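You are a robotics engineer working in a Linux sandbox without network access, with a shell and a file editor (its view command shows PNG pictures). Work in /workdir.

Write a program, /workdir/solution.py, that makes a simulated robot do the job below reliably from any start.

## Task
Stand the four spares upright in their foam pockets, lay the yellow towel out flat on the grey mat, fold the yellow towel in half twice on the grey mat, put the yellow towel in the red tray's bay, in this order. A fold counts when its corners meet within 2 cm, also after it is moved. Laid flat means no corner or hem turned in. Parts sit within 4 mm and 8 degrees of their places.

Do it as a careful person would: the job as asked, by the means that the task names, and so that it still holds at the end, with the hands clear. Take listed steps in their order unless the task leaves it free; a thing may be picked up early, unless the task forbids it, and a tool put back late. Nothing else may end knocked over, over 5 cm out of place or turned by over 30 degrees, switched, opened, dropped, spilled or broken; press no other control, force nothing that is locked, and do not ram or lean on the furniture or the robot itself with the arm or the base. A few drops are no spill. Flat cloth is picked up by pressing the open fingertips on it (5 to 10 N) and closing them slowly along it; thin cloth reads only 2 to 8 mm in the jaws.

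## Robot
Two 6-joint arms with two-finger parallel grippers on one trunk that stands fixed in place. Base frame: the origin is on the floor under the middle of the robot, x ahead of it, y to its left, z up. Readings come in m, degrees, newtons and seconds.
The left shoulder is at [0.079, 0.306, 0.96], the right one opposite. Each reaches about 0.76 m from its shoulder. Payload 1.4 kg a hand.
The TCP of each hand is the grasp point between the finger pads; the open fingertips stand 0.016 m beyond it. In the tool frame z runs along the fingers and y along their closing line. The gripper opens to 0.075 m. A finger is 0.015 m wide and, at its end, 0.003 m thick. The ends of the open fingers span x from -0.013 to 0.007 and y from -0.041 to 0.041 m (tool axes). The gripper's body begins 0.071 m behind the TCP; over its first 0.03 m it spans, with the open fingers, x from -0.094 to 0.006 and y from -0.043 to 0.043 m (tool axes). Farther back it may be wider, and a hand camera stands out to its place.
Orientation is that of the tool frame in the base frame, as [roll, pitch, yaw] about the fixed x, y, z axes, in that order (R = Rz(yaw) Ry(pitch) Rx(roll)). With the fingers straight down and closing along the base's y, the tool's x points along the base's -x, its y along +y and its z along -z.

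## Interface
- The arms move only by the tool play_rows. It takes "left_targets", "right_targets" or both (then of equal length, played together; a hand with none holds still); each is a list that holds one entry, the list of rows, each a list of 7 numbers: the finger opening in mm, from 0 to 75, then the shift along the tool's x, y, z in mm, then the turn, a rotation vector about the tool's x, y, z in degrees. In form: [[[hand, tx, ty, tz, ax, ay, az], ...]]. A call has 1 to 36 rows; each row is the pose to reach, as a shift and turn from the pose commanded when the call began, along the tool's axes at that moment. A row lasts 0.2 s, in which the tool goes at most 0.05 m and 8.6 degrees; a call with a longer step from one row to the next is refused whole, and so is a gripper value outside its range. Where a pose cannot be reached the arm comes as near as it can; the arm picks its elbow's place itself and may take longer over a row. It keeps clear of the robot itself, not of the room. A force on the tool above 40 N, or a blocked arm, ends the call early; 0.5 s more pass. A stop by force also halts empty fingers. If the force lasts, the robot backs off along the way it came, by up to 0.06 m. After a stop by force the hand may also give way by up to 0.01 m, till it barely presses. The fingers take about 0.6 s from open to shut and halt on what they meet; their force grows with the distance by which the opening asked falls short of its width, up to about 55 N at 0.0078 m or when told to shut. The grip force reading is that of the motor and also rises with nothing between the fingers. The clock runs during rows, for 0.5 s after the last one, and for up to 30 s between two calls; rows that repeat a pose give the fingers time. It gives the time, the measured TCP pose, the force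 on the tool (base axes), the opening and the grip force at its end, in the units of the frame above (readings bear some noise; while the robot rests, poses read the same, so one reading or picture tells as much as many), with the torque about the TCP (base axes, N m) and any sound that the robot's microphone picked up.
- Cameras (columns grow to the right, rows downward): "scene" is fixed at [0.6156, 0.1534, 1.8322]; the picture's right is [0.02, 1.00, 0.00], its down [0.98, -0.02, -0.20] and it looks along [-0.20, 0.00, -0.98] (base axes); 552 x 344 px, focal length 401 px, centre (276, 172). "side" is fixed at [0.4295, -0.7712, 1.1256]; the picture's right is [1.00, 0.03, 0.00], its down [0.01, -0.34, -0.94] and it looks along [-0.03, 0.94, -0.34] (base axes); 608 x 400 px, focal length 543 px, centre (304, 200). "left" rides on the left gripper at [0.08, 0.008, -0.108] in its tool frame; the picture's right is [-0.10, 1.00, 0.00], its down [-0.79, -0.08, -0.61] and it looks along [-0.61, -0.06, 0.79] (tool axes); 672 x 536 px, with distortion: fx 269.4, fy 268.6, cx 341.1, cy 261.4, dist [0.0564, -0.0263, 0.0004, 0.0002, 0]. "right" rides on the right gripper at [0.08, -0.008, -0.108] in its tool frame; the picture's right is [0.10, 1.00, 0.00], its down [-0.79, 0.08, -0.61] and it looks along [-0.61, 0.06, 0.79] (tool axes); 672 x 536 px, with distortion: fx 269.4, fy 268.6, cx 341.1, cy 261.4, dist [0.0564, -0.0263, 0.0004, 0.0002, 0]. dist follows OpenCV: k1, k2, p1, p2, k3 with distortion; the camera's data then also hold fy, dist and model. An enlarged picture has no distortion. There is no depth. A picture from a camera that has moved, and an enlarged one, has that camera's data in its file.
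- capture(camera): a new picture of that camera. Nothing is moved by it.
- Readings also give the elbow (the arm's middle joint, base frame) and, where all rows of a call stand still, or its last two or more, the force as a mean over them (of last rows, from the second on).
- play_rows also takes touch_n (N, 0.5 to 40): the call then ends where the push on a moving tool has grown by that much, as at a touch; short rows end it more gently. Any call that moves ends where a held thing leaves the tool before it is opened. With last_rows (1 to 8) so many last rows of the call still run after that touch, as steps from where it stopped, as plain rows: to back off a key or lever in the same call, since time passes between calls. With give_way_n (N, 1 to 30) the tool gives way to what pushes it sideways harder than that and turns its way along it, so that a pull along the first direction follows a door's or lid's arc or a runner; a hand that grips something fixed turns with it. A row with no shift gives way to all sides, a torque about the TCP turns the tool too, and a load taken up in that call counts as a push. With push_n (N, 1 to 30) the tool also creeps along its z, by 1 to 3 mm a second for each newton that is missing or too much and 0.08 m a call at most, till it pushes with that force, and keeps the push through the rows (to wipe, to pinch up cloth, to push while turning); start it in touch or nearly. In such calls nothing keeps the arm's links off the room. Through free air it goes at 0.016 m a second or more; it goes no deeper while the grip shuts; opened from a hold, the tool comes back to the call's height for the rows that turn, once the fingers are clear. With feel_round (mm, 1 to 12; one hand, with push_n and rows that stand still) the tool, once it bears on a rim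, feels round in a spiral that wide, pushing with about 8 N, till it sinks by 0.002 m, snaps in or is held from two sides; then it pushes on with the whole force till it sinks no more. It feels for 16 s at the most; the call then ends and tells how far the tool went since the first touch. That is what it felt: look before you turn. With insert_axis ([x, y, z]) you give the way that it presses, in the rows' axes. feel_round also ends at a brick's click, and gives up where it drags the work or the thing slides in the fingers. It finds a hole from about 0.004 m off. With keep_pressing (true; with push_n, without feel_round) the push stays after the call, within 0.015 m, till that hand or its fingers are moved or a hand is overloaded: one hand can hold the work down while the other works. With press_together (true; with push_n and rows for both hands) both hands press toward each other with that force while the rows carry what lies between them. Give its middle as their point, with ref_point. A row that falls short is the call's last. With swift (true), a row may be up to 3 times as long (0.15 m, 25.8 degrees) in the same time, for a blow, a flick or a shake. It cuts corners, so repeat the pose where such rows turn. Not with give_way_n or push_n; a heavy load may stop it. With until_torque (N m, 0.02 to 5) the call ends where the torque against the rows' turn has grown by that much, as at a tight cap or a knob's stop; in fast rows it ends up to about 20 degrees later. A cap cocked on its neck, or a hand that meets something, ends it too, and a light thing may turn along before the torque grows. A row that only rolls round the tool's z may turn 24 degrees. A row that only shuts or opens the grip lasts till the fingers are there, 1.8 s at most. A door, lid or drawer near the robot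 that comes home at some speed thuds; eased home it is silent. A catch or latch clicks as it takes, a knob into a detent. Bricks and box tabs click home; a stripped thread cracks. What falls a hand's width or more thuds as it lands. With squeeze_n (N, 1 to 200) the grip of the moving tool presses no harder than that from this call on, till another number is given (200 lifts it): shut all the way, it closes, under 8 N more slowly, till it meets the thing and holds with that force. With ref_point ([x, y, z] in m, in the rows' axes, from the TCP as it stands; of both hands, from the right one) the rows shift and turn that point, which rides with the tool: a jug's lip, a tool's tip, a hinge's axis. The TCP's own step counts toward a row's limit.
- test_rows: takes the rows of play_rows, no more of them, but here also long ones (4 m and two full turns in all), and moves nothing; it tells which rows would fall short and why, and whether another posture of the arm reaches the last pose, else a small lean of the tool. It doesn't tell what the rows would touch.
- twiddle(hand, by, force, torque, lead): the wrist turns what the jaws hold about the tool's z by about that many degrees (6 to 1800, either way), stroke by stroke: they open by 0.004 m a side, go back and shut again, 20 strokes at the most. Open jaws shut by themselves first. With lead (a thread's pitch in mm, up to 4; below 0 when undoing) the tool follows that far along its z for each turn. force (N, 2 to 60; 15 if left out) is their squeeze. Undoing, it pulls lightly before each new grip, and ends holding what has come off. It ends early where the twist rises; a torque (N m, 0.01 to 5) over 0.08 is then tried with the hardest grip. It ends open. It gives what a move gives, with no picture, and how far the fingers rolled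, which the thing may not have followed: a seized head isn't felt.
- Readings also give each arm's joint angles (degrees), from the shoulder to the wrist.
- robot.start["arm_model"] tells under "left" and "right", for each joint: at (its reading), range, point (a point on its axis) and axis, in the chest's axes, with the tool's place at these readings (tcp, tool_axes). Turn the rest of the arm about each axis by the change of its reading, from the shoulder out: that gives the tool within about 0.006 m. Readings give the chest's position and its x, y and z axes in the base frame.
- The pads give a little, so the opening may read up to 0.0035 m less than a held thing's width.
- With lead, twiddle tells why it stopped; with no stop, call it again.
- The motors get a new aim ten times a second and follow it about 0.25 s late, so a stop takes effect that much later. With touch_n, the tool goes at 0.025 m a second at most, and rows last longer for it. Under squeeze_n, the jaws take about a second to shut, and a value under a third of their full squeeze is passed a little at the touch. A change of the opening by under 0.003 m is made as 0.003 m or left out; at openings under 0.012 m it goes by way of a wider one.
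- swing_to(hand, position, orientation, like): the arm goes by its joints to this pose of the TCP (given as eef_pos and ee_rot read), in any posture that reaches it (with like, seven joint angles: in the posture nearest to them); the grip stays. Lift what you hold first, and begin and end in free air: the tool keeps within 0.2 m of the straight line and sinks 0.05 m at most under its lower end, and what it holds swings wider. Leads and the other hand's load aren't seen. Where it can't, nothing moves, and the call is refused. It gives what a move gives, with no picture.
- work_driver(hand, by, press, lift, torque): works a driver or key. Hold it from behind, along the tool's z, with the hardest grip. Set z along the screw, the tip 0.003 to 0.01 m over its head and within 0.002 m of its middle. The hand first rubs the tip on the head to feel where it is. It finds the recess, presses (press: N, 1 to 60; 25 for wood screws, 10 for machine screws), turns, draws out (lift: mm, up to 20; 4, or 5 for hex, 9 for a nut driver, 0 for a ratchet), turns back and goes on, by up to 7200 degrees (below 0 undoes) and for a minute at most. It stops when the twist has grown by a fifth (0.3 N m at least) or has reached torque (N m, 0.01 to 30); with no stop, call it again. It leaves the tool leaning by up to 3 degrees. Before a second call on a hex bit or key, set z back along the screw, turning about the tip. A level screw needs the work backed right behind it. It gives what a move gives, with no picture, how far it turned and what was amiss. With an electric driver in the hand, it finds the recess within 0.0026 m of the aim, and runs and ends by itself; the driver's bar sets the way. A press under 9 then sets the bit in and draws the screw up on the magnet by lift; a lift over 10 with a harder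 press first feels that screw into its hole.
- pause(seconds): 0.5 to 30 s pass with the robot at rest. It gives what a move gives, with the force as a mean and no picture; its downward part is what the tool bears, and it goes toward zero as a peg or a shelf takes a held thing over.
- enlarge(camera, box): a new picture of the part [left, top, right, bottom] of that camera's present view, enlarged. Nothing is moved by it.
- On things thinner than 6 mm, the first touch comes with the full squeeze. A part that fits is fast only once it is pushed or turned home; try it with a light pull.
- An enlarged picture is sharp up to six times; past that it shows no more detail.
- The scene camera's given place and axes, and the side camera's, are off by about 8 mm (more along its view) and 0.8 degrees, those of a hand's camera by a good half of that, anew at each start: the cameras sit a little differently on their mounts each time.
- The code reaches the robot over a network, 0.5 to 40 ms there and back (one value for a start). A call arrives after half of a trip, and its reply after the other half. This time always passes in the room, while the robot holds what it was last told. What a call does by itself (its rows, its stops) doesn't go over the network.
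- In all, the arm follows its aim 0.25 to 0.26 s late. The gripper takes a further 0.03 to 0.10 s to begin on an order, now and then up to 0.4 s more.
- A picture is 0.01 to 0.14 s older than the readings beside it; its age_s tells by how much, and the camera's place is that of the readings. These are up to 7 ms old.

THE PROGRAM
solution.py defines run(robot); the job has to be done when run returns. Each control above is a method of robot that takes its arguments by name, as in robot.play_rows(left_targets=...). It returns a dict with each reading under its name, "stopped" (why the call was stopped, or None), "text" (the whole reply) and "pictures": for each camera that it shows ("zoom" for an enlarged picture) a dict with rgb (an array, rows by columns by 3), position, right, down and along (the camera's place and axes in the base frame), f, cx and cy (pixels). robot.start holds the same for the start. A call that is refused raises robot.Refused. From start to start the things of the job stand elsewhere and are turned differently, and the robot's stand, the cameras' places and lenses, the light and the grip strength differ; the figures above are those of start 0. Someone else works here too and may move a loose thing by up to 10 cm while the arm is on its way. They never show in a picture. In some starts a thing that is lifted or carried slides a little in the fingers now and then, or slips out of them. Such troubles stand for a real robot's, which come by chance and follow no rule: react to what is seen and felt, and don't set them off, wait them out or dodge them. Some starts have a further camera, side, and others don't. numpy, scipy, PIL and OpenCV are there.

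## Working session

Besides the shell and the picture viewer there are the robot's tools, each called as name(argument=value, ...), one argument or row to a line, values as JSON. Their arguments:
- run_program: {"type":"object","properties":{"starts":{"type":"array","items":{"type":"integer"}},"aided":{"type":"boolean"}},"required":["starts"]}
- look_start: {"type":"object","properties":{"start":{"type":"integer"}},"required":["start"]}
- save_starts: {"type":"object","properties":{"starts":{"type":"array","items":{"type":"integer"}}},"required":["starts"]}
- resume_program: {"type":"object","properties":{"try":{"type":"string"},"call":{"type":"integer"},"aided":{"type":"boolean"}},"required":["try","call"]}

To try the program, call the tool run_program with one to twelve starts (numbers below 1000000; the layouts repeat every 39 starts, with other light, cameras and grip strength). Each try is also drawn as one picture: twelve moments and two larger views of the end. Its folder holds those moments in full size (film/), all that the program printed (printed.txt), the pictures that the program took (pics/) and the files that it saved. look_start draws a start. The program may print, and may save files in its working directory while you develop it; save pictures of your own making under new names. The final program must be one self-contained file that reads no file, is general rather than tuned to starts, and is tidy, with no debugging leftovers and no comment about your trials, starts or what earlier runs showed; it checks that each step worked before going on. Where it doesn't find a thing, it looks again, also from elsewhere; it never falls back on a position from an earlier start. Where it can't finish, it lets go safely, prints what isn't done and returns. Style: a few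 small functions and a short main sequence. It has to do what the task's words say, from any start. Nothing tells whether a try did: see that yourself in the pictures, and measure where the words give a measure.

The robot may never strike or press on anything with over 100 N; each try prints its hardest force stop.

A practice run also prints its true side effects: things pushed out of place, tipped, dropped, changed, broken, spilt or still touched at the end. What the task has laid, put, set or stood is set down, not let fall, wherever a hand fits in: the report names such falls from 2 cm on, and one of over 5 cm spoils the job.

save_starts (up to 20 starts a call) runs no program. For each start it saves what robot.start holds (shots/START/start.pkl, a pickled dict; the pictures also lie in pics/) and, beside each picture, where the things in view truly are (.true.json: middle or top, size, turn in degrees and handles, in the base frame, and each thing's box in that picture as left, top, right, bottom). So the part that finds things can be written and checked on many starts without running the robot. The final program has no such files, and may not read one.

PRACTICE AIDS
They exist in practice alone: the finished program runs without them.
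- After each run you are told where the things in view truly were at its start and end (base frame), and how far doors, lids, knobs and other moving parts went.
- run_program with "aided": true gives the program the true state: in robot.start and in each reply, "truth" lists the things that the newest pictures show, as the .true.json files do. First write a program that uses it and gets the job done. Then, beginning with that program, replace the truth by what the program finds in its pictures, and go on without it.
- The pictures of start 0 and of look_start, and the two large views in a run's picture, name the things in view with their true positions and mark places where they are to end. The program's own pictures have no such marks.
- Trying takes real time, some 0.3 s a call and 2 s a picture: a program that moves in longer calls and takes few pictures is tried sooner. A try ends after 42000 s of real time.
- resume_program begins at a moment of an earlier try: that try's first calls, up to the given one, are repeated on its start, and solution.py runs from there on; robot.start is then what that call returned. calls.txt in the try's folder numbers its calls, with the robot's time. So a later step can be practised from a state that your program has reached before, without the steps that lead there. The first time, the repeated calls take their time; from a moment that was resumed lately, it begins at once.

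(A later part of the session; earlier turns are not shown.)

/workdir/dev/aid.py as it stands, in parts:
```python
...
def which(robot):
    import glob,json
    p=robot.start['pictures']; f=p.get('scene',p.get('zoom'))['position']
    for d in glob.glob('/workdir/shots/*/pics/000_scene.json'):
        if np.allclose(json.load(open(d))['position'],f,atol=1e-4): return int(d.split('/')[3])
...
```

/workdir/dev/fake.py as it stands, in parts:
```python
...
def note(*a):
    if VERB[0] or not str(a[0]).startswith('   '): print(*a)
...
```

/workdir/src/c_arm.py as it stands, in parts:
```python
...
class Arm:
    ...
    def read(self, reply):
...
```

```bash
cd /workdir && cat src/i_cloth.py src/j_towel.py
```

```text
# ---------------------------------------------------------------- taking cloth

INSET = 0.014  # how far from a corner its hem is pinched


def leaning(R, toward, lean):
    """A hand that is turned so that its fingers point this much more toward a level direction."""
    return turn(np.cross(toward, Z) * lean) @ R


class Pinch:
    """A way to take a hem: one finger on the mat outside it, the other pressing on the cloth, tab beyond it.

    The hand's camera is to point to the side of camera if it can. In a steady pinch the hand follows the
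    closing, so that the pressing finger keeps its place; on several layers it also leans over as it closes,
    so that the other finger stays on the mat and gets under them all."""

    def __init__(self, rig, hand, hem, inward, camera=None, layers=1, tab=0.024, steady=False, cost=0.0):
        arm, gap = rig.arm[hand], P["gap"] if steady else 0.011
        self.hand, self.layers, self.tab, self.steady, self.cost = hand, layers, tab, steady, np.inf
        self.inward, self.thickness = unit(at_height(inward, 0)), layers * LAYER + P["loose"] * (layers > 1)
        self.hem, self.scoop = at_height(hem, rig.terrain.at(hem + 0.01 * self.inward)), P["scoop"] * (layers > 1)
        camera, ways = arm.base - self.hem if camera is None else camera, []
        for closing in (self.inward, -self.inward):
            wrong_side = hand_down(closing)[:, 0] @ camera < 0
            for pitch, lean in itertools.product(np.arange(-5, 6) * 0.14, (0, 0.1, 0.2, -0.1)[:4 - (layers > 1)]):
                price = cost + abs(pitch) + 3 * abs(lean) + wrong_side
                ways.append((price, closing, pitch, lean + np.arctan2(self.thickness, tab + gap)))
        for price, self.closing, self.pitch, self.lean in sorted(ways, key=first):
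            self.opening = (tab + gap) / np.cos(self.lean)
            pose = self.pose()
            room = rig.terrain.gaps(placed(pose, hand_points(round(self.opening, 3))), 0.005).min()
            if room > -0.006 and arm.reaches(pose) and arm.reaches((pose[0] + 0.02 * (self.inward + Z), pose[1]), 0.06):
                self.cost = price
                break

    def pose(self, width=1.0):
        """The hand's pose when the fingers have closed to this width."""
        width = np.clip(width, max(0.006, self.thickness), self.opening) if self.steady else self.opening
        lean = max(self.lean, min(np.arcsin(self.thickness / width), self.scoop))
        up = max(np.sin(lean) * width / 2, self.thickness - np.sin(lean) * width / 2) + abs(np.sin(self.pitch)) * 0.008
        return (self.hem + self.inward * (self.tab - np.cos(lean) * width / 2) + up * Z,
                leaning(hand_down(self.closing, self.pitch), self.inward, lean))

    def check(self, view):
        """Makes sure by the hand's view that the towel is still there; a steady pinch takes its hem from it."""
        steps = np.arange(-0.025, 0.025, 0.0005)
        yellow = view.classes_at(view.project(self.hem + LAYER * Z + np.outer(steps, self.inward))) == YELLOW
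        note("   hem", round(steps[yellow.argmax()] * 1000, 1), yellow.mean().round(2))  #dbg
        if not yellow.any() or self.steady and yellow.all():
            raise Trouble("the towel is not where it was seen")
        if self.steady and abs(steps[yellow.argmax()]) < 0.012:
            self.hem = self.hem + steps[yellow.argmax()] * self.inward


def hem_pinch(rig, hand, corner, edge, **options):
    """The pinch of one of a corner's edges, close to the corner."""
    inward = corner.inward - edge * (corner.inward @ edge)
    return Pinch(rig, hand, corner.point + INSET * edge, inward, **options)


def corner_pinch(rig, hand, corner):
    """The easiest way for this hand to take the corner."""
    ways = [Pinch(rig, hand, corner.point, corner.inward, tab=0.03)]
    if ways[0].cost > 0.3:
        ways += [hem_pinch(rig, hand, corner, edge, cost=0.15) for edge in corner.edges]
    return min(ways, key=lambda pinch: pinch.cost)


def holds_cloth(arm, layers=1):
    """Whether the fingers are shut on that many layers, which give by 0.02 mm for each newton."""
    return arm.opening == 0 and arm.width + 2e-5 * arm.squeeze > {1: 0.002, 2: 0.00415, 4: 0.0081}[layers]


def check_hold(rig, hands):
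    if not all(holds_cloth(rig.arm[hand]) for hand in hands):
        raise Trouble("the towel is not in the fingers")


def close_on_cloth(rig, pinches):
    """Presses the open fingers down and closes them slowly, with a push for the finger that rubs on the mat."""
    steps = int((max(pinch.opening for pinch in pinches) - 0.014) / 0.004) + 1
    press = np.r_[0.5, 0.85, 0.9, 0.9, np.linspace(0.9, 1.1, steps + 4)] * P["press"]
    push = np.r_[0, 0, 0, 0, [P["push"]] * (steps + 4)]
    paths, openings, forces = {}, {}, {}
    for pinch in pinches:
        arm = rig.arm[pinch.hand]
        lower = min(0, (arm.pose[0] - pinch.pose()[0])[2]) - 0.0015
        widths = np.r_[[pinch.opening] * 4, np.linspace(pinch.opening, 0.014, steps + 1), 0, 0, 0]
        paths[pinch.hand] = [arm.true.solve(raised(pinch.pose(w), lower), arm.q, arm.true.safe) for w in widths]
        openings[pinch.hand] = widths
        forces[pinch.hand] = np.outer(push * (pinch.layers > 1), pinch.inward) - np.outer(press, Z)
    rig.play(paths, openings, forces)
    rig.grip(list(paths), 0.0, squeeze_n=200)


def undo(rig, *pinches):
    """Opens pinches the way they were closed, so that the cloth lies down where it is, and lifts the hands."""
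    rig.move({pinch.hand: raised(pinch.pose(0), P["undo"]) for pinch in pinches}, step=0.012)
    glance(rig, "placed")  #dbg
    paths, openings = {}, {}
    for pinch in pinches:
        arm, openings[pinch.hand] = rig.arm[pinch.hand], np.linspace(0.014, pinch.opening + 0.004, 8)
        paths[pinch.hand] = [arm.true.solve(raised(pinch.pose(width), P["undo"]), arm.q, arm.true.safe)
                             for width in openings[pinch.hand]]
    rig.play(paths, openings)
    if LOOKS: rig.look(pinches[0].hand); glance(rig, "opened")  #dbg
    rig.lift(list(paths), 0.055, step=0.02)


def reach_for(rig, pinches):
    """Brings the open fingers down on the hems, and makes sure that nothing holds them up on the way."""
    def above(height):
        return {pinch.hand: raised(pinch.pose(), height) for pinch in pinches}

    for pinch in pinches:
        rig.arm[pinch.hand].opening = pinch.opening
        note("pinch", pinch.hand, rel(rig, pinch.hem), pinch.inward, round(pinch.cost, 2), pinch.steady, pinch.tab, "pitch", round(np.degrees(pinch.pitch)), "lean", round(np.degrees(pinch.lean)))  #dbg
    rig.travel(above(0.06), squeeze_n=200)
    for pinch in pinches:
        pinch.check(rig.look(pinch.hand))
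    for height, step in ((0.016, 0.02), (0.0, 0.007)):
        rig.move(above(height), step)
        rig.settle(above(height), 0.006 if height else 1, 1)
        if any(norm(rig.arm[hand].pose[0] - goal[0]) > 0.012 + (height == 0) * 0.006 for hand, goal in above(height).items()):
            rig.lift(list(above(0)), 0.04)
            raise Trouble("the hand did not get to the towel's hem")


def take(rig, *pinches):
    """Carries out pinches and lifts the cloth a little."""
    if any(pinch.cost == np.inf for pinch in pinches):
        raise Trouble("the towel's hem cannot be reached")
    reach_for(rig, pinches)
    if LOOKS and pinches[0].steady: [rig.look(p.hand) for p in pinches]  #dbg
    try:
        close_on_cloth(rig, pinches)
        if pinches[0].steady: glance(rig, "closed")  #dbg
        lifted = {p.hand: (rig.arm[p.hand].pose[0] + 0.03 * Z + 0.012 * p.inward, p.pose(0)[1]) for p in pinches}
        rig.move(lifted, step=0.015)
        note("   held", [(rig.arm[p.hand].width, rig.arm[p.hand].squeeze) for p in pinches])  #dbg
        if not all(holds_cloth(rig.arm[pinch.hand], pinch.layers) for pinch in pinches):
            raise Trouble("the pinch missed the towel or one of its layers")
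    except Trouble:
        undo(rig, *pinches)
        raise


def carry(rig, ways, step=0.03):
    rig.move(ways, step)
    check_hold(rig, ways)


def let_go(rig, outward):
    """Opens the hands by and by as they go up and outward, so that the ends that they held lie down."""
    rig.grip(list(outward), max(rig.arm[hand].width for hand in outward) + 0.013)
    ways = {}
    for hand, direction in outward.items():
        p, R = rig.arm[hand].pose[0], rig.arm[hand].aim[1]
        back = unit(Z + max(0.0, direction @ R[:, 2] / R[2, 2]) * direction)
        ways[hand] = [(p + out * direction + up * back, R) for out, up in P["away"]]
    rig.move({hand: way[0] for hand, way in ways.items()}, step=0.015)
    rig.move({hand: way[1:] for hand, way in ways.items()}, step=0.015, opening=P["wide"])


def put_down(rig):
    """Lowers whatever part of the towel is still held onto the middle of the mat, and lets go."""
    holding = [hand for hand in HANDS if holds_cloth(rig.arm[hand])]
    for hand in holding[:1]:
        rig.grip([OTHER[hand]], 0.03)
        rig.park([OTHER[hand]])
        (p, R), middle = rig.arm[hand].pose, work_centre(rig) - 0.03 * X
        rig.move({hand: [(at_height(p, max(p[2], TABLE + 0.3)), R), (middle - 0.08 * SIDE[hand] * Y + 0.42 * Z, R),
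                         (middle + 0.12 * SIDE[hand] * Y + 0.025 * Z, R)]})
        let_go(rig, {hand: SIDE[hand] * Y})


def work_centre(rig):
    """Where the towel is to lie: on the mat, between the tray and the board, as near the robot as there is room."""
    bench = rig.bench
    near = max(0.30, bench.mat.corners()[:, 0].min() + 0.02)
    right, left = bench.tray.corners()[:, 1].max(), bench.board.corners()[:, 1].min()
    y = max((right + left) / 2, min(right + 0.055 + TOWEL_SIZE[1] / 2, left - 0.012 - TOWEL_SIZE[1] / 2))
    return np.array([near + TOWEL_SIZE[0] / 2, y, TABLE])


def see_towel(rig, free=HANDS, near=None):
    """Parks the free hands and finds the towel's outline, in a view that holds all of it."""
    rig.park(free)
    view = rig.overview(work_centre(rig) - 0.03 * X, 0.27)
    outline = Outline(view, near=near) if np.mean(view.classes == YELLOW) > 0.01 else None
    if not outline or not view.holds(view.project(outline.points), 3).all():
        outline = Outline(rig.overview(Outline(rig.overview(work_centre(rig), 0.55)).box().centre, 0.27), near=near)
    report(rig, outline)  #dbg
    return outline


# ---------------------------------------------------------------- spreading the towel

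DIAGONAL = norm(TOWEL_SIZE)
APART = 0.26  # the least distance at which the hands work together


def misses(rig, point):
    """How often a pinch near this point has failed since the last good one."""
    return sum(norm(point - missed) < 0.025 for missed in rig.missed)


def try_pinches(rig, corner, *pinches):
    rig.missed.append(corner.point)
    take(rig, *pinches)
    rig.missed.clear()


def take_any_corner(rig, outline):
    """Takes the crisp corner that juts out most and has been missed least; returns the hand."""
    def rank(corner):
        return misses(rig, corner.point), corner.flaw + 20 * outline.bulk(corner.point)

    for corner in sorted(outline.corners()[:8], key=rank):
        pinch = min((corner_pinch(rig, hand, corner) for hand in HANDS), key=lambda way: way.cost)
        if pinch.cost < np.inf:
            try_pinches(rig, corner, pinch)
            return pinch.hand
    raise Trouble("no corner of the towel can be reached")


def take_second_corner(rig, holder, choose, outline=None, near=None):
    """While one hand holds the towel, the other takes the corner that choose finds; tells whether it did."""
    for _ in range(2):
        corner = choose(outline or see_towel(rig, [OTHER[holder]], near))
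        if not corner or norm((corner.point - rig.arm[holder].pose[0])[:2]) < APART:
            break
        try:
            take(rig, corner_pinch(rig, OTHER[holder], corner))
            return True
        except Trouble as trouble:
            note("TROUBLE", trouble)  #dbg
            check_hold(rig, [holder])
            outline = None
    note("TROUBLE no second corner")  #dbg
    return False


def take_lowest_corner(rig, holder):
    """Hangs the towel from one hand, trails its lowest corner on the mat, and takes that with the other."""
    arm, way = rig.arm[holder], unit([0.22, 0.26 * SIDE[holder], 0])
    start = work_centre(rig) - 0.09 * X - 0.14 * SIDE[holder] * Y
    start[1] += SIDE[holder] * max(0.0, norm((start - arm.base)[:2]) - 0.62) * 1.2
    R = hand_down(way * SIDE[holder])

    def lowest(outline):
        return min(outline.corners(), key=lambda corner: corner.point @ way + 0.015 * min(corner.flaw, 4))

    rig.park([OTHER[holder]])
    for length in (DIAGONAL, 0.37):
        rise = [(at_height(arm.pose[0], max(arm.pose[0][2], TABLE + 0.15)), arm.aim[1]),
                (at_height(work_centre(rig), TABLE + 0.35), R), (start + (length + 0.015) * Z, R)]
        carry(rig, {holder: rise}, step=0.04)
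        trail = ((0.08, 0.04), (0.2, 0.13), (0.36, 0.31))
        carry(rig, {holder: [(start + ahead * way + (length - down) * Z, R) for ahead, down in trail]})
        outline = see_towel(rig, [], start)
        note("trail", round(length, 2), round((arm.pose[0] - lowest(outline).point) @ way, 3), round(lowest(outline).flaw, 1))  #dbg
        if (arm.pose[0] - lowest(outline).point) @ way > APART:
            break
    return take_second_corner(rig, holder, lowest, outline, start)


def long_hem(outline, end):
    """The corner whose long hem runs to this end of the towel's diagonal, with that hem's exposure."""
    found = []
    for corner in outline.corners():
        line = at_height(end - corner.point, 0)
        edge = max(corner.edges, key=lambda e: e @ line)
        if corner.flaw < 3.5 and 0.26 < norm(line) < 0.41 and edge @ unit(line) > 0.86 and line[0] > 0.07:
            found.append((outline.exposure(corner, edge), corner))
    note("hems", end, [(round(float(s), 2), c.point[:2].round(3).tolist()) for s, c in found])  #dbg
    return max(found, key=first, default=(0.7, None))


def take_upper_flap(rig, line):
    """Lays down the towel that hangs by its diagonal, and changes one grip for the corner of the upper flap.

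    Returns the hand that kept its grip, and whether the other has the corner."""
    line.lay(0.2, 0.055, lean=0.35)
    outline = see_towel(rig, [])
    holder = max(HANDS, key=lambda hand: long_hem(outline, rig.arm[hand].pose[0])[0])
    rig.grip([OTHER[holder]], 0.03)
    return holder, take_second_corner(rig, holder, lambda seen: long_hem(seen, rig.arm[holder].pose[0])[1])


def take_long_side(rig, outline):
    """Takes both ends of a long side if the towel lies nearly open; tells whether it did."""
    corners, pairs = outline.corners() if outline.area > 0.65 * np.prod(TOWEL_SIZE) else [], []
    for a, b in itertools.permutations(corners, 2):
        line = a.point - b.point
        if line[1] > 0.15 and -0.07 < norm(line) - TOWEL_SIZE[1] < 0.02 and misses(rig, a.point) < 2:
            along = {"left": max(a.edges, key=lambda e: -e @ line), "right": max(b.edges, key=lambda e: e @ line)}
            if min(-along["left"] @ unit(line), along["right"] @ unit(line)) > 0.88:
                pinches = [hem_pinch(rig, hand, corner, along[hand], camera=-along[hand])
                           for hand, corner in zip(HANDS, (a, b))]
                pairs.append((a.flaw + b.flaw + 3 * sum(pinch.cost for pinch in pinches), a, pinches))
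    cost, corner, pinches = min(pairs, key=first, default=(np.inf, None, None))
    if cost < 12:
        try_pinches(rig, corner, *pinches)
    return cost < 12


class Line:
    """The towel hanging from both hands, pulled taut between them."""

    def __init__(self, rig):
        self.rig, self.centre = rig, work_centre(rig) - TOWEL_SIZE[0] / 2 * X
        line = rig.arm["left"].pose[0] - rig.arm["right"].pose[0]
        square = turn(Z * (np.pi / 2 - bearing(line)))
        closings = {hand: unit(at_height(square @ rig.arm[hand].aim[1][:, 1], 0)) for hand in HANDS}
        self.turns = {hand: hand_down(c[0] * X if abs(c[0]) > 0.42 else c) for hand, c in closings.items()}
        self.span, top = max(0.22, norm(line) - 0.02), TOWEL_SIZE[0] + 0.02
        rising = {hand: (at_height(arm.pose[0], max(arm.pose[0][2], TABLE + 0.12)), arm.aim[1])
                  for hand, arm in rig.arm.items()}
        carry(rig, {hand: [rising[hand], self.pose(hand, -0.02, top)] for hand in HANDS})
        while self.span < DIAGONAL and self.gap() > self.span - 0.011:
            self.span += 0.022
            carry(rig, {hand: self.pose(hand, -0.02, top) for hand in HANDS})
        note("stretch", round(self.span, 3), round(self.gap(), 3), [np.degrees(bearing(R[:, 1])).round() for R in self.turns.values()])  #dbg
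        self.span = self.gap() - 0.003

    def gap(self):
        return norm(self.rig.arm["left"].pose[0] - self.rig.arm["right"].pose[0])

    def pose(self, hand, ahead, height, lean=0.0):
        place = self.centre + [ahead, SIDE[hand] * self.span / 2, height]
        return place, turn(-SIDE[hand] * lean * X) @ self.turns[hand]

    def lay(self, depth, end_height, lean=0.0):
        """Draws the hands away from the robot and down, so that cloth of this depth settles behind them."""
        way = [(-0.05, depth + 0.02), (0.01, depth - 0.015), (0.55 * depth, 0.48 * depth),
               (depth - 0.02, 0.022 + end_height, lean), (depth, end_height, lean)]
        carry(self.rig, {hand: [self.pose(hand, *point) for point in way] for hand in HANDS})


def find_long_side(rig, holder):
    """From a hold anywhere on the towel, works on until the hands hold a long side; returns its line."""
    failures = 0
    for _ in range(6):
        taken = take_lowest_corner(rig, holder)
        line = taken and Line(rig)
        if taken and line.span > 0.39:
            holder, taken = take_upper_flap(rig, line)
            line = taken and Line(rig)
            if taken and 0.29 < line.span < 0.385:
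                return line
        if not taken:
            failures += 1
            if failures == 2:
                break
        elif 0.325 < line.span < 0.385:
            return line
        else:
            rig.grip([holder], 0.03)
            holder = OTHER[holder]
    raise Trouble("no long side of the towel was found")


def spread_towel(rig, outline):
    """Hangs the towel up by a long side and lays it out on the mat."""
    line = Line(rig) if take_long_side(rig, outline) else find_long_side(rig, take_any_corner(rig, outline))
    line.lay(TOWEL_SIZE[0] - 0.02, 0.008)
    let_go(rig, {hand: X for hand in HANDS})


def lies_flat(rig, outline):
    """Whether the towel shows as its full rectangle, with four crisp corners and square to the robot."""
    box, corners = outline.box(), outline.corners()[:4]
    missing = max(min(norm(corner.point - point) for corner in corners) for point in box.corners())
    note("flat?", box.size, round(np.degrees(box.yaw), 1), round(outline.area / np.prod(TOWEL_SIZE), 3), round(missing, 4), [round(float(c.flaw), 1) for c in corners], rig.bench.mat.outside(outline.points).max().round(4), box.centre - work_centre(rig))  #dbg
    return (outline.area > 0.98 * np.prod(TOWEL_SIZE) and missing < 0.014 and corners[-1].flaw < 1.7
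            and abs(box.yaw) < 0.14 and np.abs(box.size - TOWEL_SIZE - 0.006).max() < 0.014)
```

```bash
cd /workdir && cat src/k_folds.py src/l_main.py
```

```text
# ---------------------------------------------------------------- folding and stowing

def lay_over(rig, goals, across, layers):
    """Carries the held cloth across in an arch and lets go of it at the goals.

    The fingers come to point back along the cloth, so that its hem is not bent up."""
    ways, ends, reach, lean = {}, {}, P["reach%d" % layers], P["lean%d" % layers]
    for hand, (b, R) in goals.items():
        a = b - max(reach, (b - rig.arm[hand].pose[0]) @ across) * across
        arch = [(a + (b - a) * along + reach * up * Z, leaning(R, -across, lean * min(1, 1.4 * along)))
                for along, up in P["arch%d" % layers]]
        ways[hand] = [pose for pose in arch if (pose[0] - rig.arm[hand].pose[0]) @ across > 0]
        ends[hand] = b + P["end%d" % layers] * Z, leaning(R, -across, lean)
    carry(rig, ways, step=0.025)
    glance(rig, "arched")  #dbg
    for hand in goals:
        rig.look(hand)
    carry(rig, ends, step=0.01)
    rig.settle(ends, 0.004, 1)
    glance(rig, "placed"); note("   lean", [np.degrees(np.arcsin(-rig.arm[h].pose[1][:, 2] @ across)).round() for h in ends])  #dbg
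    let_go(rig, {hand: across for hand in ends})
    glance(rig, "let go")  #dbg


def slide(rig, way):
    """Presses the left hand's fingertips on the towel and slides it along."""
    rig.travel({"left": raised(way[0], 0.045)})
    rig.move({"left": way[0]}, step=0.012)
    glance(rig, "pressed")  #dbg
    rig.move({"left": way[1:]}, step=0.018, forces={"left": -P["patn"] * Z})
    if LOOKS: rig.look("left"); glance(rig, "slid")  #dbg
    rig.lift(["left"], 0.05, step=0.02)


def fold_away(rig, outline):
    """Lifts the near long side, draws the towel toward the robot, and lays that side on the far one."""
    ahead, left, _ = outline.box().axes.T
    near = {hand: outline.tip(SIDE[hand] * left - ahead) for hand in HANDS}
    pinches = [Pinch(rig, hand, outline.nearest(near[hand] - INSET * SIDE[hand] * left), ahead, SIDE[hand] * left,
                     tab=P["tab1"], steady=True) for hand in HANDS]
    take(rig, *pinches)
    span = norm(rig.arm["left"].pose[0] - rig.arm["right"].pose[0])
    drawn = np.array([max(0.24, rig.bench.mat.corners()[:, 0].min() - 0.045), work_centre(rig)[1], TABLE + 0.14])
    turns = {pinch.hand: hand_down(X * np.sign(pinch.closing[0])) for pinch in pinches}
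    carry(rig, {hand: [(drawn + [out, SIDE[hand] * span / 2, 0], turns[hand]) for out in (0.07, 0)] for hand in HANDS},
          step=0.025)
    outline, goals = Outline(rig.overview(work_centre(rig) - 0.08 * X, 0.24)), {}
    glance(rig, "drawn")  #dbg
    ends = {hand: outline.tip(SIDE[hand] * Y + 1.5 * X) for hand in HANDS}
    if abs(norm(ends["left"] - ends["right"]) - TOWEL_SIZE[1] - 0.006) > 0.02:
        raise Trouble("the towel's far corners are not in view")
    left = unit(ends["left"] - ends["right"])
    ahead, middle = np.cross(left, Z), at_height((ends["left"] + ends["right"]) / 2, TABLE)
    for hand in HANDS:
        goal = middle + (SIDE[hand] * (span / 2 + 0.002) + P["shear"]) * left - P["short1"][hand] * ahead
        goals[hand] = goal, turn(Z * bearing(ahead)) @ turns[hand]
        note("FOLD", hand, "start", rel(rig, near[hand]), "end", rel(rig, ends[hand]), "b", rel(rig, goal), "w", rig.arm[hand].width)  #dbg
    lay_over(rig, goals, ahead, 1)
    return list(ends.values())


def fold_across(rig, outline):
    """Folds the right end of the strip onto the left one, or first moves it away from the tray to make room."""
    ahead, left, _ = outline.box().axes.T
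    start, end = (outline.nearest(outline.tip(ahead + side * left) - P["inset2"] * ahead) for side in (-1, 1))
    pinch = Pinch(rig, "left", start, left, layers=2, tab=P["tab2"], steady=True)
    if pinch.cost == np.inf:
        pinch = Pinch(rig, "left", start + 0.025 * left, left, layers=2)
        (p, R), rig.arm["left"].opening = pinch.pose(), pinch.opening
        return slide(rig, [(p, R), (p + 0.018 * left, R)])
    take(rig, pinch)
    goal = at_height(end, TABLE) - P["short2"] * left + P["aside2"] * ahead
    note("FOLD left start", rel(rig, start), "end", rel(rig, end), "b", rel(rig, goal), "w", rig.arm["left"].width, "VARIANT", P["inset2"], P["tab2"], P["aside2"])  #dbg
    lay_over(rig, {"left": (goal, hand_down(pinch.closing))}, left, 2)
    return [outline.tip(ahead + left)]


def corner_hold(box):
    """The pose in which the open fingers rest on the folded towel, in line with its loose corner, in its frame."""
    diagonal = unit([*box.size, 0])
    return np.r_[box.size / 2, 4 * LAYER] - (P["pat"] + 0.0375) * diagonal, hand_down(-diagonal)


def turn_bundle(rig, outline):
    """Presses on the folded towel and slides it round, so that the right hand reaches its loose corners."""
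    arm, box, bench = rig.arm["left"], outline.box(), rig.bench
    goal = Rect([max(0.27, bench.mat.corners()[:, 0].min() + 0.015) + BUNDLE[1] / 2,
                 bench.tray.corners()[:, 1].max() + 0.04 + BUNDLE[0] / 2, TABLE], bench.bay.yaw + np.pi / 2, BUNDLE)
    way = [compose((at_height(box.centre + (goal.centre - box.centre) * shift, TABLE - 0.002),
                    turn(Z * (box.yaw + (goal.yaw - box.yaw) * twist))), corner_hold(box))
           for shift, twist in ((0, 0), (0.25, 0), (0.5, 0.4), (0.75, 0.8), (1, 1))]
    arm.opening = 0.075
    slide(rig, [(p, turn(Z * np.pi) @ R) for p, R in way])


def stow(rig, outline):
    """Takes the folded towel by its four loose corners, hangs it over the bay and lays it in."""
    box, bay = outline.box(), rig.bench.bay
    ahead, left, _ = box.axes.T
    hem = outline.nearest(outline.tip(left - ahead) - P["inset3"] * left)
    pinch = Pinch(rig, "right", hem, ahead, -left, layers=4, tab=P["tab3"], steady=True)
    take(rig, pinch)
    length = at_height(box.point(box.size[0] / 2, 0) - pinch.pose(0)[0], 0)

    def arc(points):
        p, R = pinch.pose(0)
        return {"right": [(p + along * length + up * norm(length) * Z, R) for along, up in points]}

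    carry(rig, arc(P["lifting"]), step=0.025)
    spin = turn(Z * (bay.yaw - box.yaw))
    pinch.hem = bay.point(P["goal3"], 0) + spin @ at_height(pinch.hem - box.centre, 0)
    pinch.inward, pinch.closing, length = spin @ pinch.inward, spin @ pinch.closing, spin @ length
    carry(rig, arc(P["laying"][:1]), step=0.025)
    if LOOKS: rig.look("right"); glance(rig, "hanging")  #dbg
    carry(rig, arc(P["laying"][1:]), step=0.02)
    pinch.scoop = P["lean3"]
    undo(rig, pinch)
    if LOOKS: rig.look("right"); glance(rig, "left")  #dbg


# ---------------------------------------------------------------- the job

STRIP, BUNDLE = (0.141, 0.381), (0.144, 0.194)


def misfit(rig, box, signs, layers, covered):
    """How far apart the layers' corners lie at a corner of the towel's box, the covered ones included."""
    corner, (a, b) = box.point(*box.size * signs / 2), -box.axes.T[:2] * np.reshape(signs, (2, 1))
    corner[2] = BAY_FLOOR if rig.bench.bay.outside(corner) < 0 else TABLE
    points = stacked_corners(rig.overview(corner + 0.03 * (a + b), 0.08), corner, a, b, layers)
    seen = max(norm((p - q)[:2]) for p in points for q in points)  #dbg
    points += [point for point in covered if norm(point - corner) < 0.08]
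    measured(rig, corner, layers, seen, points)  #dbg
    return max(norm((p - q)[:2]) for p in points for q in points)


def is_folded(rig, outline, size, covered, tolerance):
    """Whether the towel shows as a full rectangle of this size, whose loose corners meet."""
    box = outline.box()
    excess = np.sort(box.size) - size
    note("folded?", (excess * 1000).round(1), round(outline.area / np.prod(box.size), 3))  #dbg
    if excess.min() < -0.012 or excess.max() > tolerance or outline.area < 0.86 * np.prod(box.size):
        return False
    loose = [(1, 1), (1, -1)] if size is STRIP else [(np.sign(box.size[1] - box.size[0]), 1)]
    return all(misfit(rig, box, signs, 4 // len(loose), covered) < tolerance for signs in loose)


def next_step(rig, outline, steps, covered):
    """The step that the towel needs as it lies after these steps, or None if it is done."""
    last, tolerance = steps[-1], P["tolerance"] + 0.001 * steps.count(fold_away)
    if rig.bench.bay.outside(outline.points).max() < 0.004 and last is stow:
        return None if is_folded(rig, outline, BUNDLE, covered, tolerance + 0.003) else spread_towel
    if rig.bench.mat.outside(outline.points).max() < 0.003:
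        if last in (fold_across, turn_bundle, stow) and is_folded(rig, outline, BUNDLE, covered, tolerance):
            return stow if outline.box().size[0] > outline.box().size[1] else turn_bundle
        if last in (fold_away, fold_across) and is_folded(rig, outline, STRIP, covered, tolerance):
            return fold_across
        if lies_flat(rig, outline):
            return fold_away
    return spread_towel


def map_for_cloth(rig):
    wide = rig.overview(rig.bench.mat.centre, 0.5)
    rig.bench.follow(wide)
    rig.terrain = Terrain(rig.bench, rig.spares).including(rig.spares)
    rig.terrain.heap_up(wide, NAVY, 0.14)


def put_towel_away(rig):
    """Spreads, folds and stows the towel, and starts over where a look shows that a step has failed."""
    steps, covered = [None], []
    for _ in range(30):
        try:
            put_down(rig)
            outline = see_towel(rig)
            map_for_cloth(rig)
            step, covered = next_step(rig, outline, steps, covered), []
            inspect(rig, steps[-1], outline)  #dbg
            if step is None:
                return True
            if rig.t > LIMIT - 200 * (step is spread_towel and outline.area < 0.06) or step.__name__ == P.get("until"): return False  #dbg
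            steps.append(spread_towel if steps[-3:] == [step] * 3 else step)
            note("STEP", steps[-1].__name__, rig.t)  #dbg
            covered = steps[-1](rig, outline) or []
        except Trouble as trouble:
            print("Trying again:", trouble)
            note("TROUBLE", rig.t, trouble)  #dbg
    return False


def clear_hands(rig):
    """Sets down what is still held, opens the hands and takes them aside."""
    with contextlib.suppress(Trouble):
        put_down(rig)
    with contextlib.suppress(Trouble):
        rig.grip(HANDS, 0.04)
        rig.park()


def run(robot):
    rig, spares_stand, towel_stowed = Rig(robot), False, False
    try:
        rig.get_bearings()
        spares_stand = stand_spares(rig)
        towel_stowed = spares_stand and put_towel_away(rig)
        note("RESULT", spares_stand, towel_stowed, rig.t)  #dbg
        spares_stand = spares_stand and stand_spares(rig)
    except Trouble as trouble:
        print("Giving up:", trouble)
    finally:
        clear_hands(rig)
    if not spares_stand:
        print("Not done: not all four spares stand in their pockets.")
    if not towel_stowed:
        print("Not done: the towel does not lie folded in the bay.")
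```

```bash
cd /workdir && cp -r src dev/src_027 && cat > solution.py <<'EOF'
import glob, traceback
for _f in sorted(glob.glob('/workdir/src/[a-z]_*.py'))+['/workdir/dev/aid.py']: exec(compile(open(_f).read(),_f,'exec'))
_run=run
def run(robot):
    global LIMIT
    LIMIT=720
    note('WALL',time.ctime(),which(robot),P)
    try: _run(robot)
    except Exception: note('END',traceback.format_exc())
    note('END',time.ctime())
EOF
cat dev/t5.py; cat dev/lg.sh; cat dev/ctx.sh; cat dev/fake.py | head -80
```

```text
exec(open('/workdir/dev/fake.py').read())
RealOutline=Outline; SH=[None]
class V:
    def project(s,p): return p
    def holds(s,p,m): return np.array([True])
def Outline(view,height=0,near=None):
    P=SH[0]; P=np.array(P() if callable(P) else P); P=np.c_[P[:,:2],np.full(len(P),TABLE+LAYER)]; o=RealOutline.__new__(RealOutline); ring=np.vstack([P,P[:1]])
    a=np.cross(P,np.roll(P,-1,0))[:,2].sum()/2; ring=ring[::int(np.sign(a))]; o.area=abs(a); o.view=V(); o.bulk=lambda p:0
    way=np.r_[0,np.cumsum(np.linalg.norm(np.diff(ring,axis=0),axis=1))]; o.points=np.transpose([np.interp(np.arange(0,way[-1],0.002),way,c) for c in ring.T]); o.centre=o.points.mean(0); o.exposure=lambda c,e:np.random.rand(); return o
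def glance(*a): pass
Pinch.check=lambda s,v:None
spans=[]
def kite():
    h=[h for h in HANDS if holds_cloth(rig.arm[h])][0]; sg=SIDE[h]; tip=rig.arm[h].pose[0][:2]-0.3*unit([0.22,0.26*sg])
    return tip+np.array([(0,0),(0,.1),(.1,.2),(.15,.15),(.1,0)])*[1,sg]
gap0=Line.gap
def gap(s):
    if not hasattr(s,'lim'): s.lim=spans.pop(0)
    return min(gap0(s),s.lim)
Line.gap=gap
tu=take_upper_flap
def take_upper_flap(rig,line):
    SH[0]=w+np.array([(.06,-.22),(.06,.22),(-.15,.07),(-.1,.0),(-.15,-.07)]); return tu(rig,line)
tl=take_lowest_corner
def take_lowest_corner(rig,h):
    SH[0]=kite; return tl(rig,h)
def fa(rig,o):
    SH[0]=Rect(S,0.02,(.14,.378)).corners(); fold_away(rig,o)
for k in map(int,sys.argv[2:]):
    rig=fake_rig(k); 
    for sp in rig.spares: sp.pose=sp.seat(rig.bench.foam.pose)
    rig.terrain=Terrain(rig.bench,rig.spares).including(rig.spares); M=rig.bench.mat.centre[:2]; W=work_centre(rig); w=W[:2]; print('=====',k,M,W)
    S=W.copy(); S[0]=max(.24,M[0]-.27)+.13
    spans[:]=[0.23,0.46,0.35,0.35]; low=[0]; play=rig.play
    def pl(paths,*a,**kw):
        for h,path in paths.items():
            for q in path:
                pose=rig.arm[h].true.pose(q)[0]; g=rig.terrain.gaps(placed(pose,hand_points(round(max(.008,rig.arm[h].opening),3)))); 
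                if g.min()<-0.008 and g.min()<low[0]-0.003: low[0]=g.min(); print('  COLLIDES',h,pose[0],round(g.min(),3))
        return play(paths,*a,**kw)
    rig.play=pl
    steps=((M+np.array([(-.028,-.164),(-.02,-.09),(0.02,0),(0,.08),(-.1,.07),(-.12,0),(-.1,-.15)]),spread_towel),(Rect(W,0.2,(.275,.37)).corners(),spread_towel),(Rect(W,0.02,(.28,.378)).corners(),fa),(Rect(S,0.02,(.14,.378)).corners(),fold_across),
      (Rect(S+(0,.094,0),0.02,(.14,.19)).corners(),turn_bundle),(Rect([max(.27,M[0]-.21)+.097,M[1]-.105,0],0.02,(.19,.14)).corners(),stow))
    for shape,f in steps[int(sys.argv[1]):]:
        try:
            SH[0]=shape; low[0]=0; f(rig,see_towel(rig)); a=rig.arm; print('   end tilt',[np.degrees(np.arcsin(a[h].pose[1][:2,2])).round() for h in HANDS])
        except Trouble as e: print('END',e)
    print('time',rig.t)
for d in "$@"; do echo "== $d"; grep -E "^(TOWEL|STOP|SHORT|TROUBLE|END|flat|stretch|STOWED)" runs/$d/log.txt | awk '/^TOWEL/{o=$0; sub(/.*open /,"",o); split(o,a," "); s=s" |"$2"@"int($3)":"a[1]; next} /^stretch/{s=s" span"$3; next} /^flat/{next} {s=s" <"substr($0,1,60)">"} END{print s}'; done
# usage: ctx.sh run pattern before after
sed -E 's/np.float64//g; s/, /,/g; s/ +/ /g; s/ dq=.*//' runs/$1/log.txt | grep -v -E "^ (look)" | grep -E -B$3 -A$4 "$2" | cut -c1-175
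exec(open('/workdir/dev/lib.py').read())
exec(open('/workdir/dev/aid.py').read()); LOOKS=False
VERB=[0]
def note(*a):
    if VERB[0] or not str(a[0]).startswith('   '): print(*a)
class Fake:
    Refused=KeyError
    def __init__(s,k):
        s.start=pickle.load(open(f'/workdir/shots/{k}/start.pkl','rb')); s.t=0; s.w={h:0.075 for h in HANDS}; s.rig=None; s.maxspan=1; s.pos={}
    def play_rows(s,**kw):
        r={'stopped':None}; n=0
        for h in HANDS:
            a=s.rig.arm[h]
            if h not in s.pos: s.pos[h]=[a.command,a.q.copy()]
            if h+'_targets' in kw:
                rows=np.array(kw[h+'_targets'][0]); n=len(rows); assert n<=36
                d=np.diff(np.vstack([np.zeros(7),rows]),axis=0); assert np.linalg.norm(d[:,1:4],axis=1).max()<50.01 and np.linalg.norm(d[:,4:],axis=1).max()<8.7*1.6,'step'
                (p,R),q=s.pos[h]; tcp=p-FINGERTIP*R[:,2]; row=rows[-1]; R2=R@turn(np.radians(row[4:])); pose=(tcp+R@row[1:4]/1000+FINGERTIP*R2[:,2],R2)
                qq=q
                for row in rows:
                    R3=R@turn(np.radians(row[4:])); qc=a.stated.solve((tcp+R@row[1:4]/1000+FINGERTIP*R3[:,2],R3),qq,a.stated.range); qq=qc
                    q=np.clip(q,qc-a.sag-SLACK+BACKLASH,qc-a.sag+SLACK-BACKLASH)
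                s.pos[h]=[pose,q]; s.w[h]=max(row[0]/1000,0.008)
            q=s.pos[h][1]; p,R=a.stated.pose(q)[0]; ang=np.zeros(7); ang[JOINTS]=np.degrees(q)
            r.update({h+'_eef_pos':p-FINGERTIP*R[:,2],h+'_ee_rot':Rotation.from_matrix(R).as_euler('xyz',degrees=True),h+'_joint angles':ang,h+'_grip_width':s.w[h],h+'_gripper_force':50,h+'_force':[0,0,0]})
        s.t+=0.2*n+0.5; r['t']=round(s.t,1); return r
def true_bench(k):
    T=truth(k); B=Bench.__new__(Bench); B.eye=None
    B.mat=Rect(T['grey mat']['top'],0,MAT_SIZE); B.tray=Rect(at_height(T['red call-out tray']['centre'],TRAY_RIM),0,TRAY_SIZE); B.board=Rect(at_height(T['narrow spares board']['centre'],BOARD_TOP),np.radians(T['narrow spares board']['yaw']+90),BOARD_SIZE)
    return B,T
class FV:
    classes=np.full((4,4),YELLOW)
    def project(s,p): return p
    def holds(s,p,m): return np.array([True])
def fake_rig(k):
    f=Fake(k); rig=Rig(f); f.rig=rig; rig.bench,rig.T=true_bench(k); rig.look=lambda h:None; rig.overview=lambda *a:FV(); rig.kept=0; rig.t=0
    move=rig.move
    def mv(ways,*a,**kw):
        r=move(ways,*a,**kw)
        for h,w in ways.items():
            for g in (w if isinstance(w,list) else [w]):
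                p,R=rig.arm[h].nearest(g)
                if norm(p-g[0])>0.003: print('  UNREACHED',h,g[0],round(norm(p-g[0]),3))
        return r
    rig.move=mv
    return rig
```

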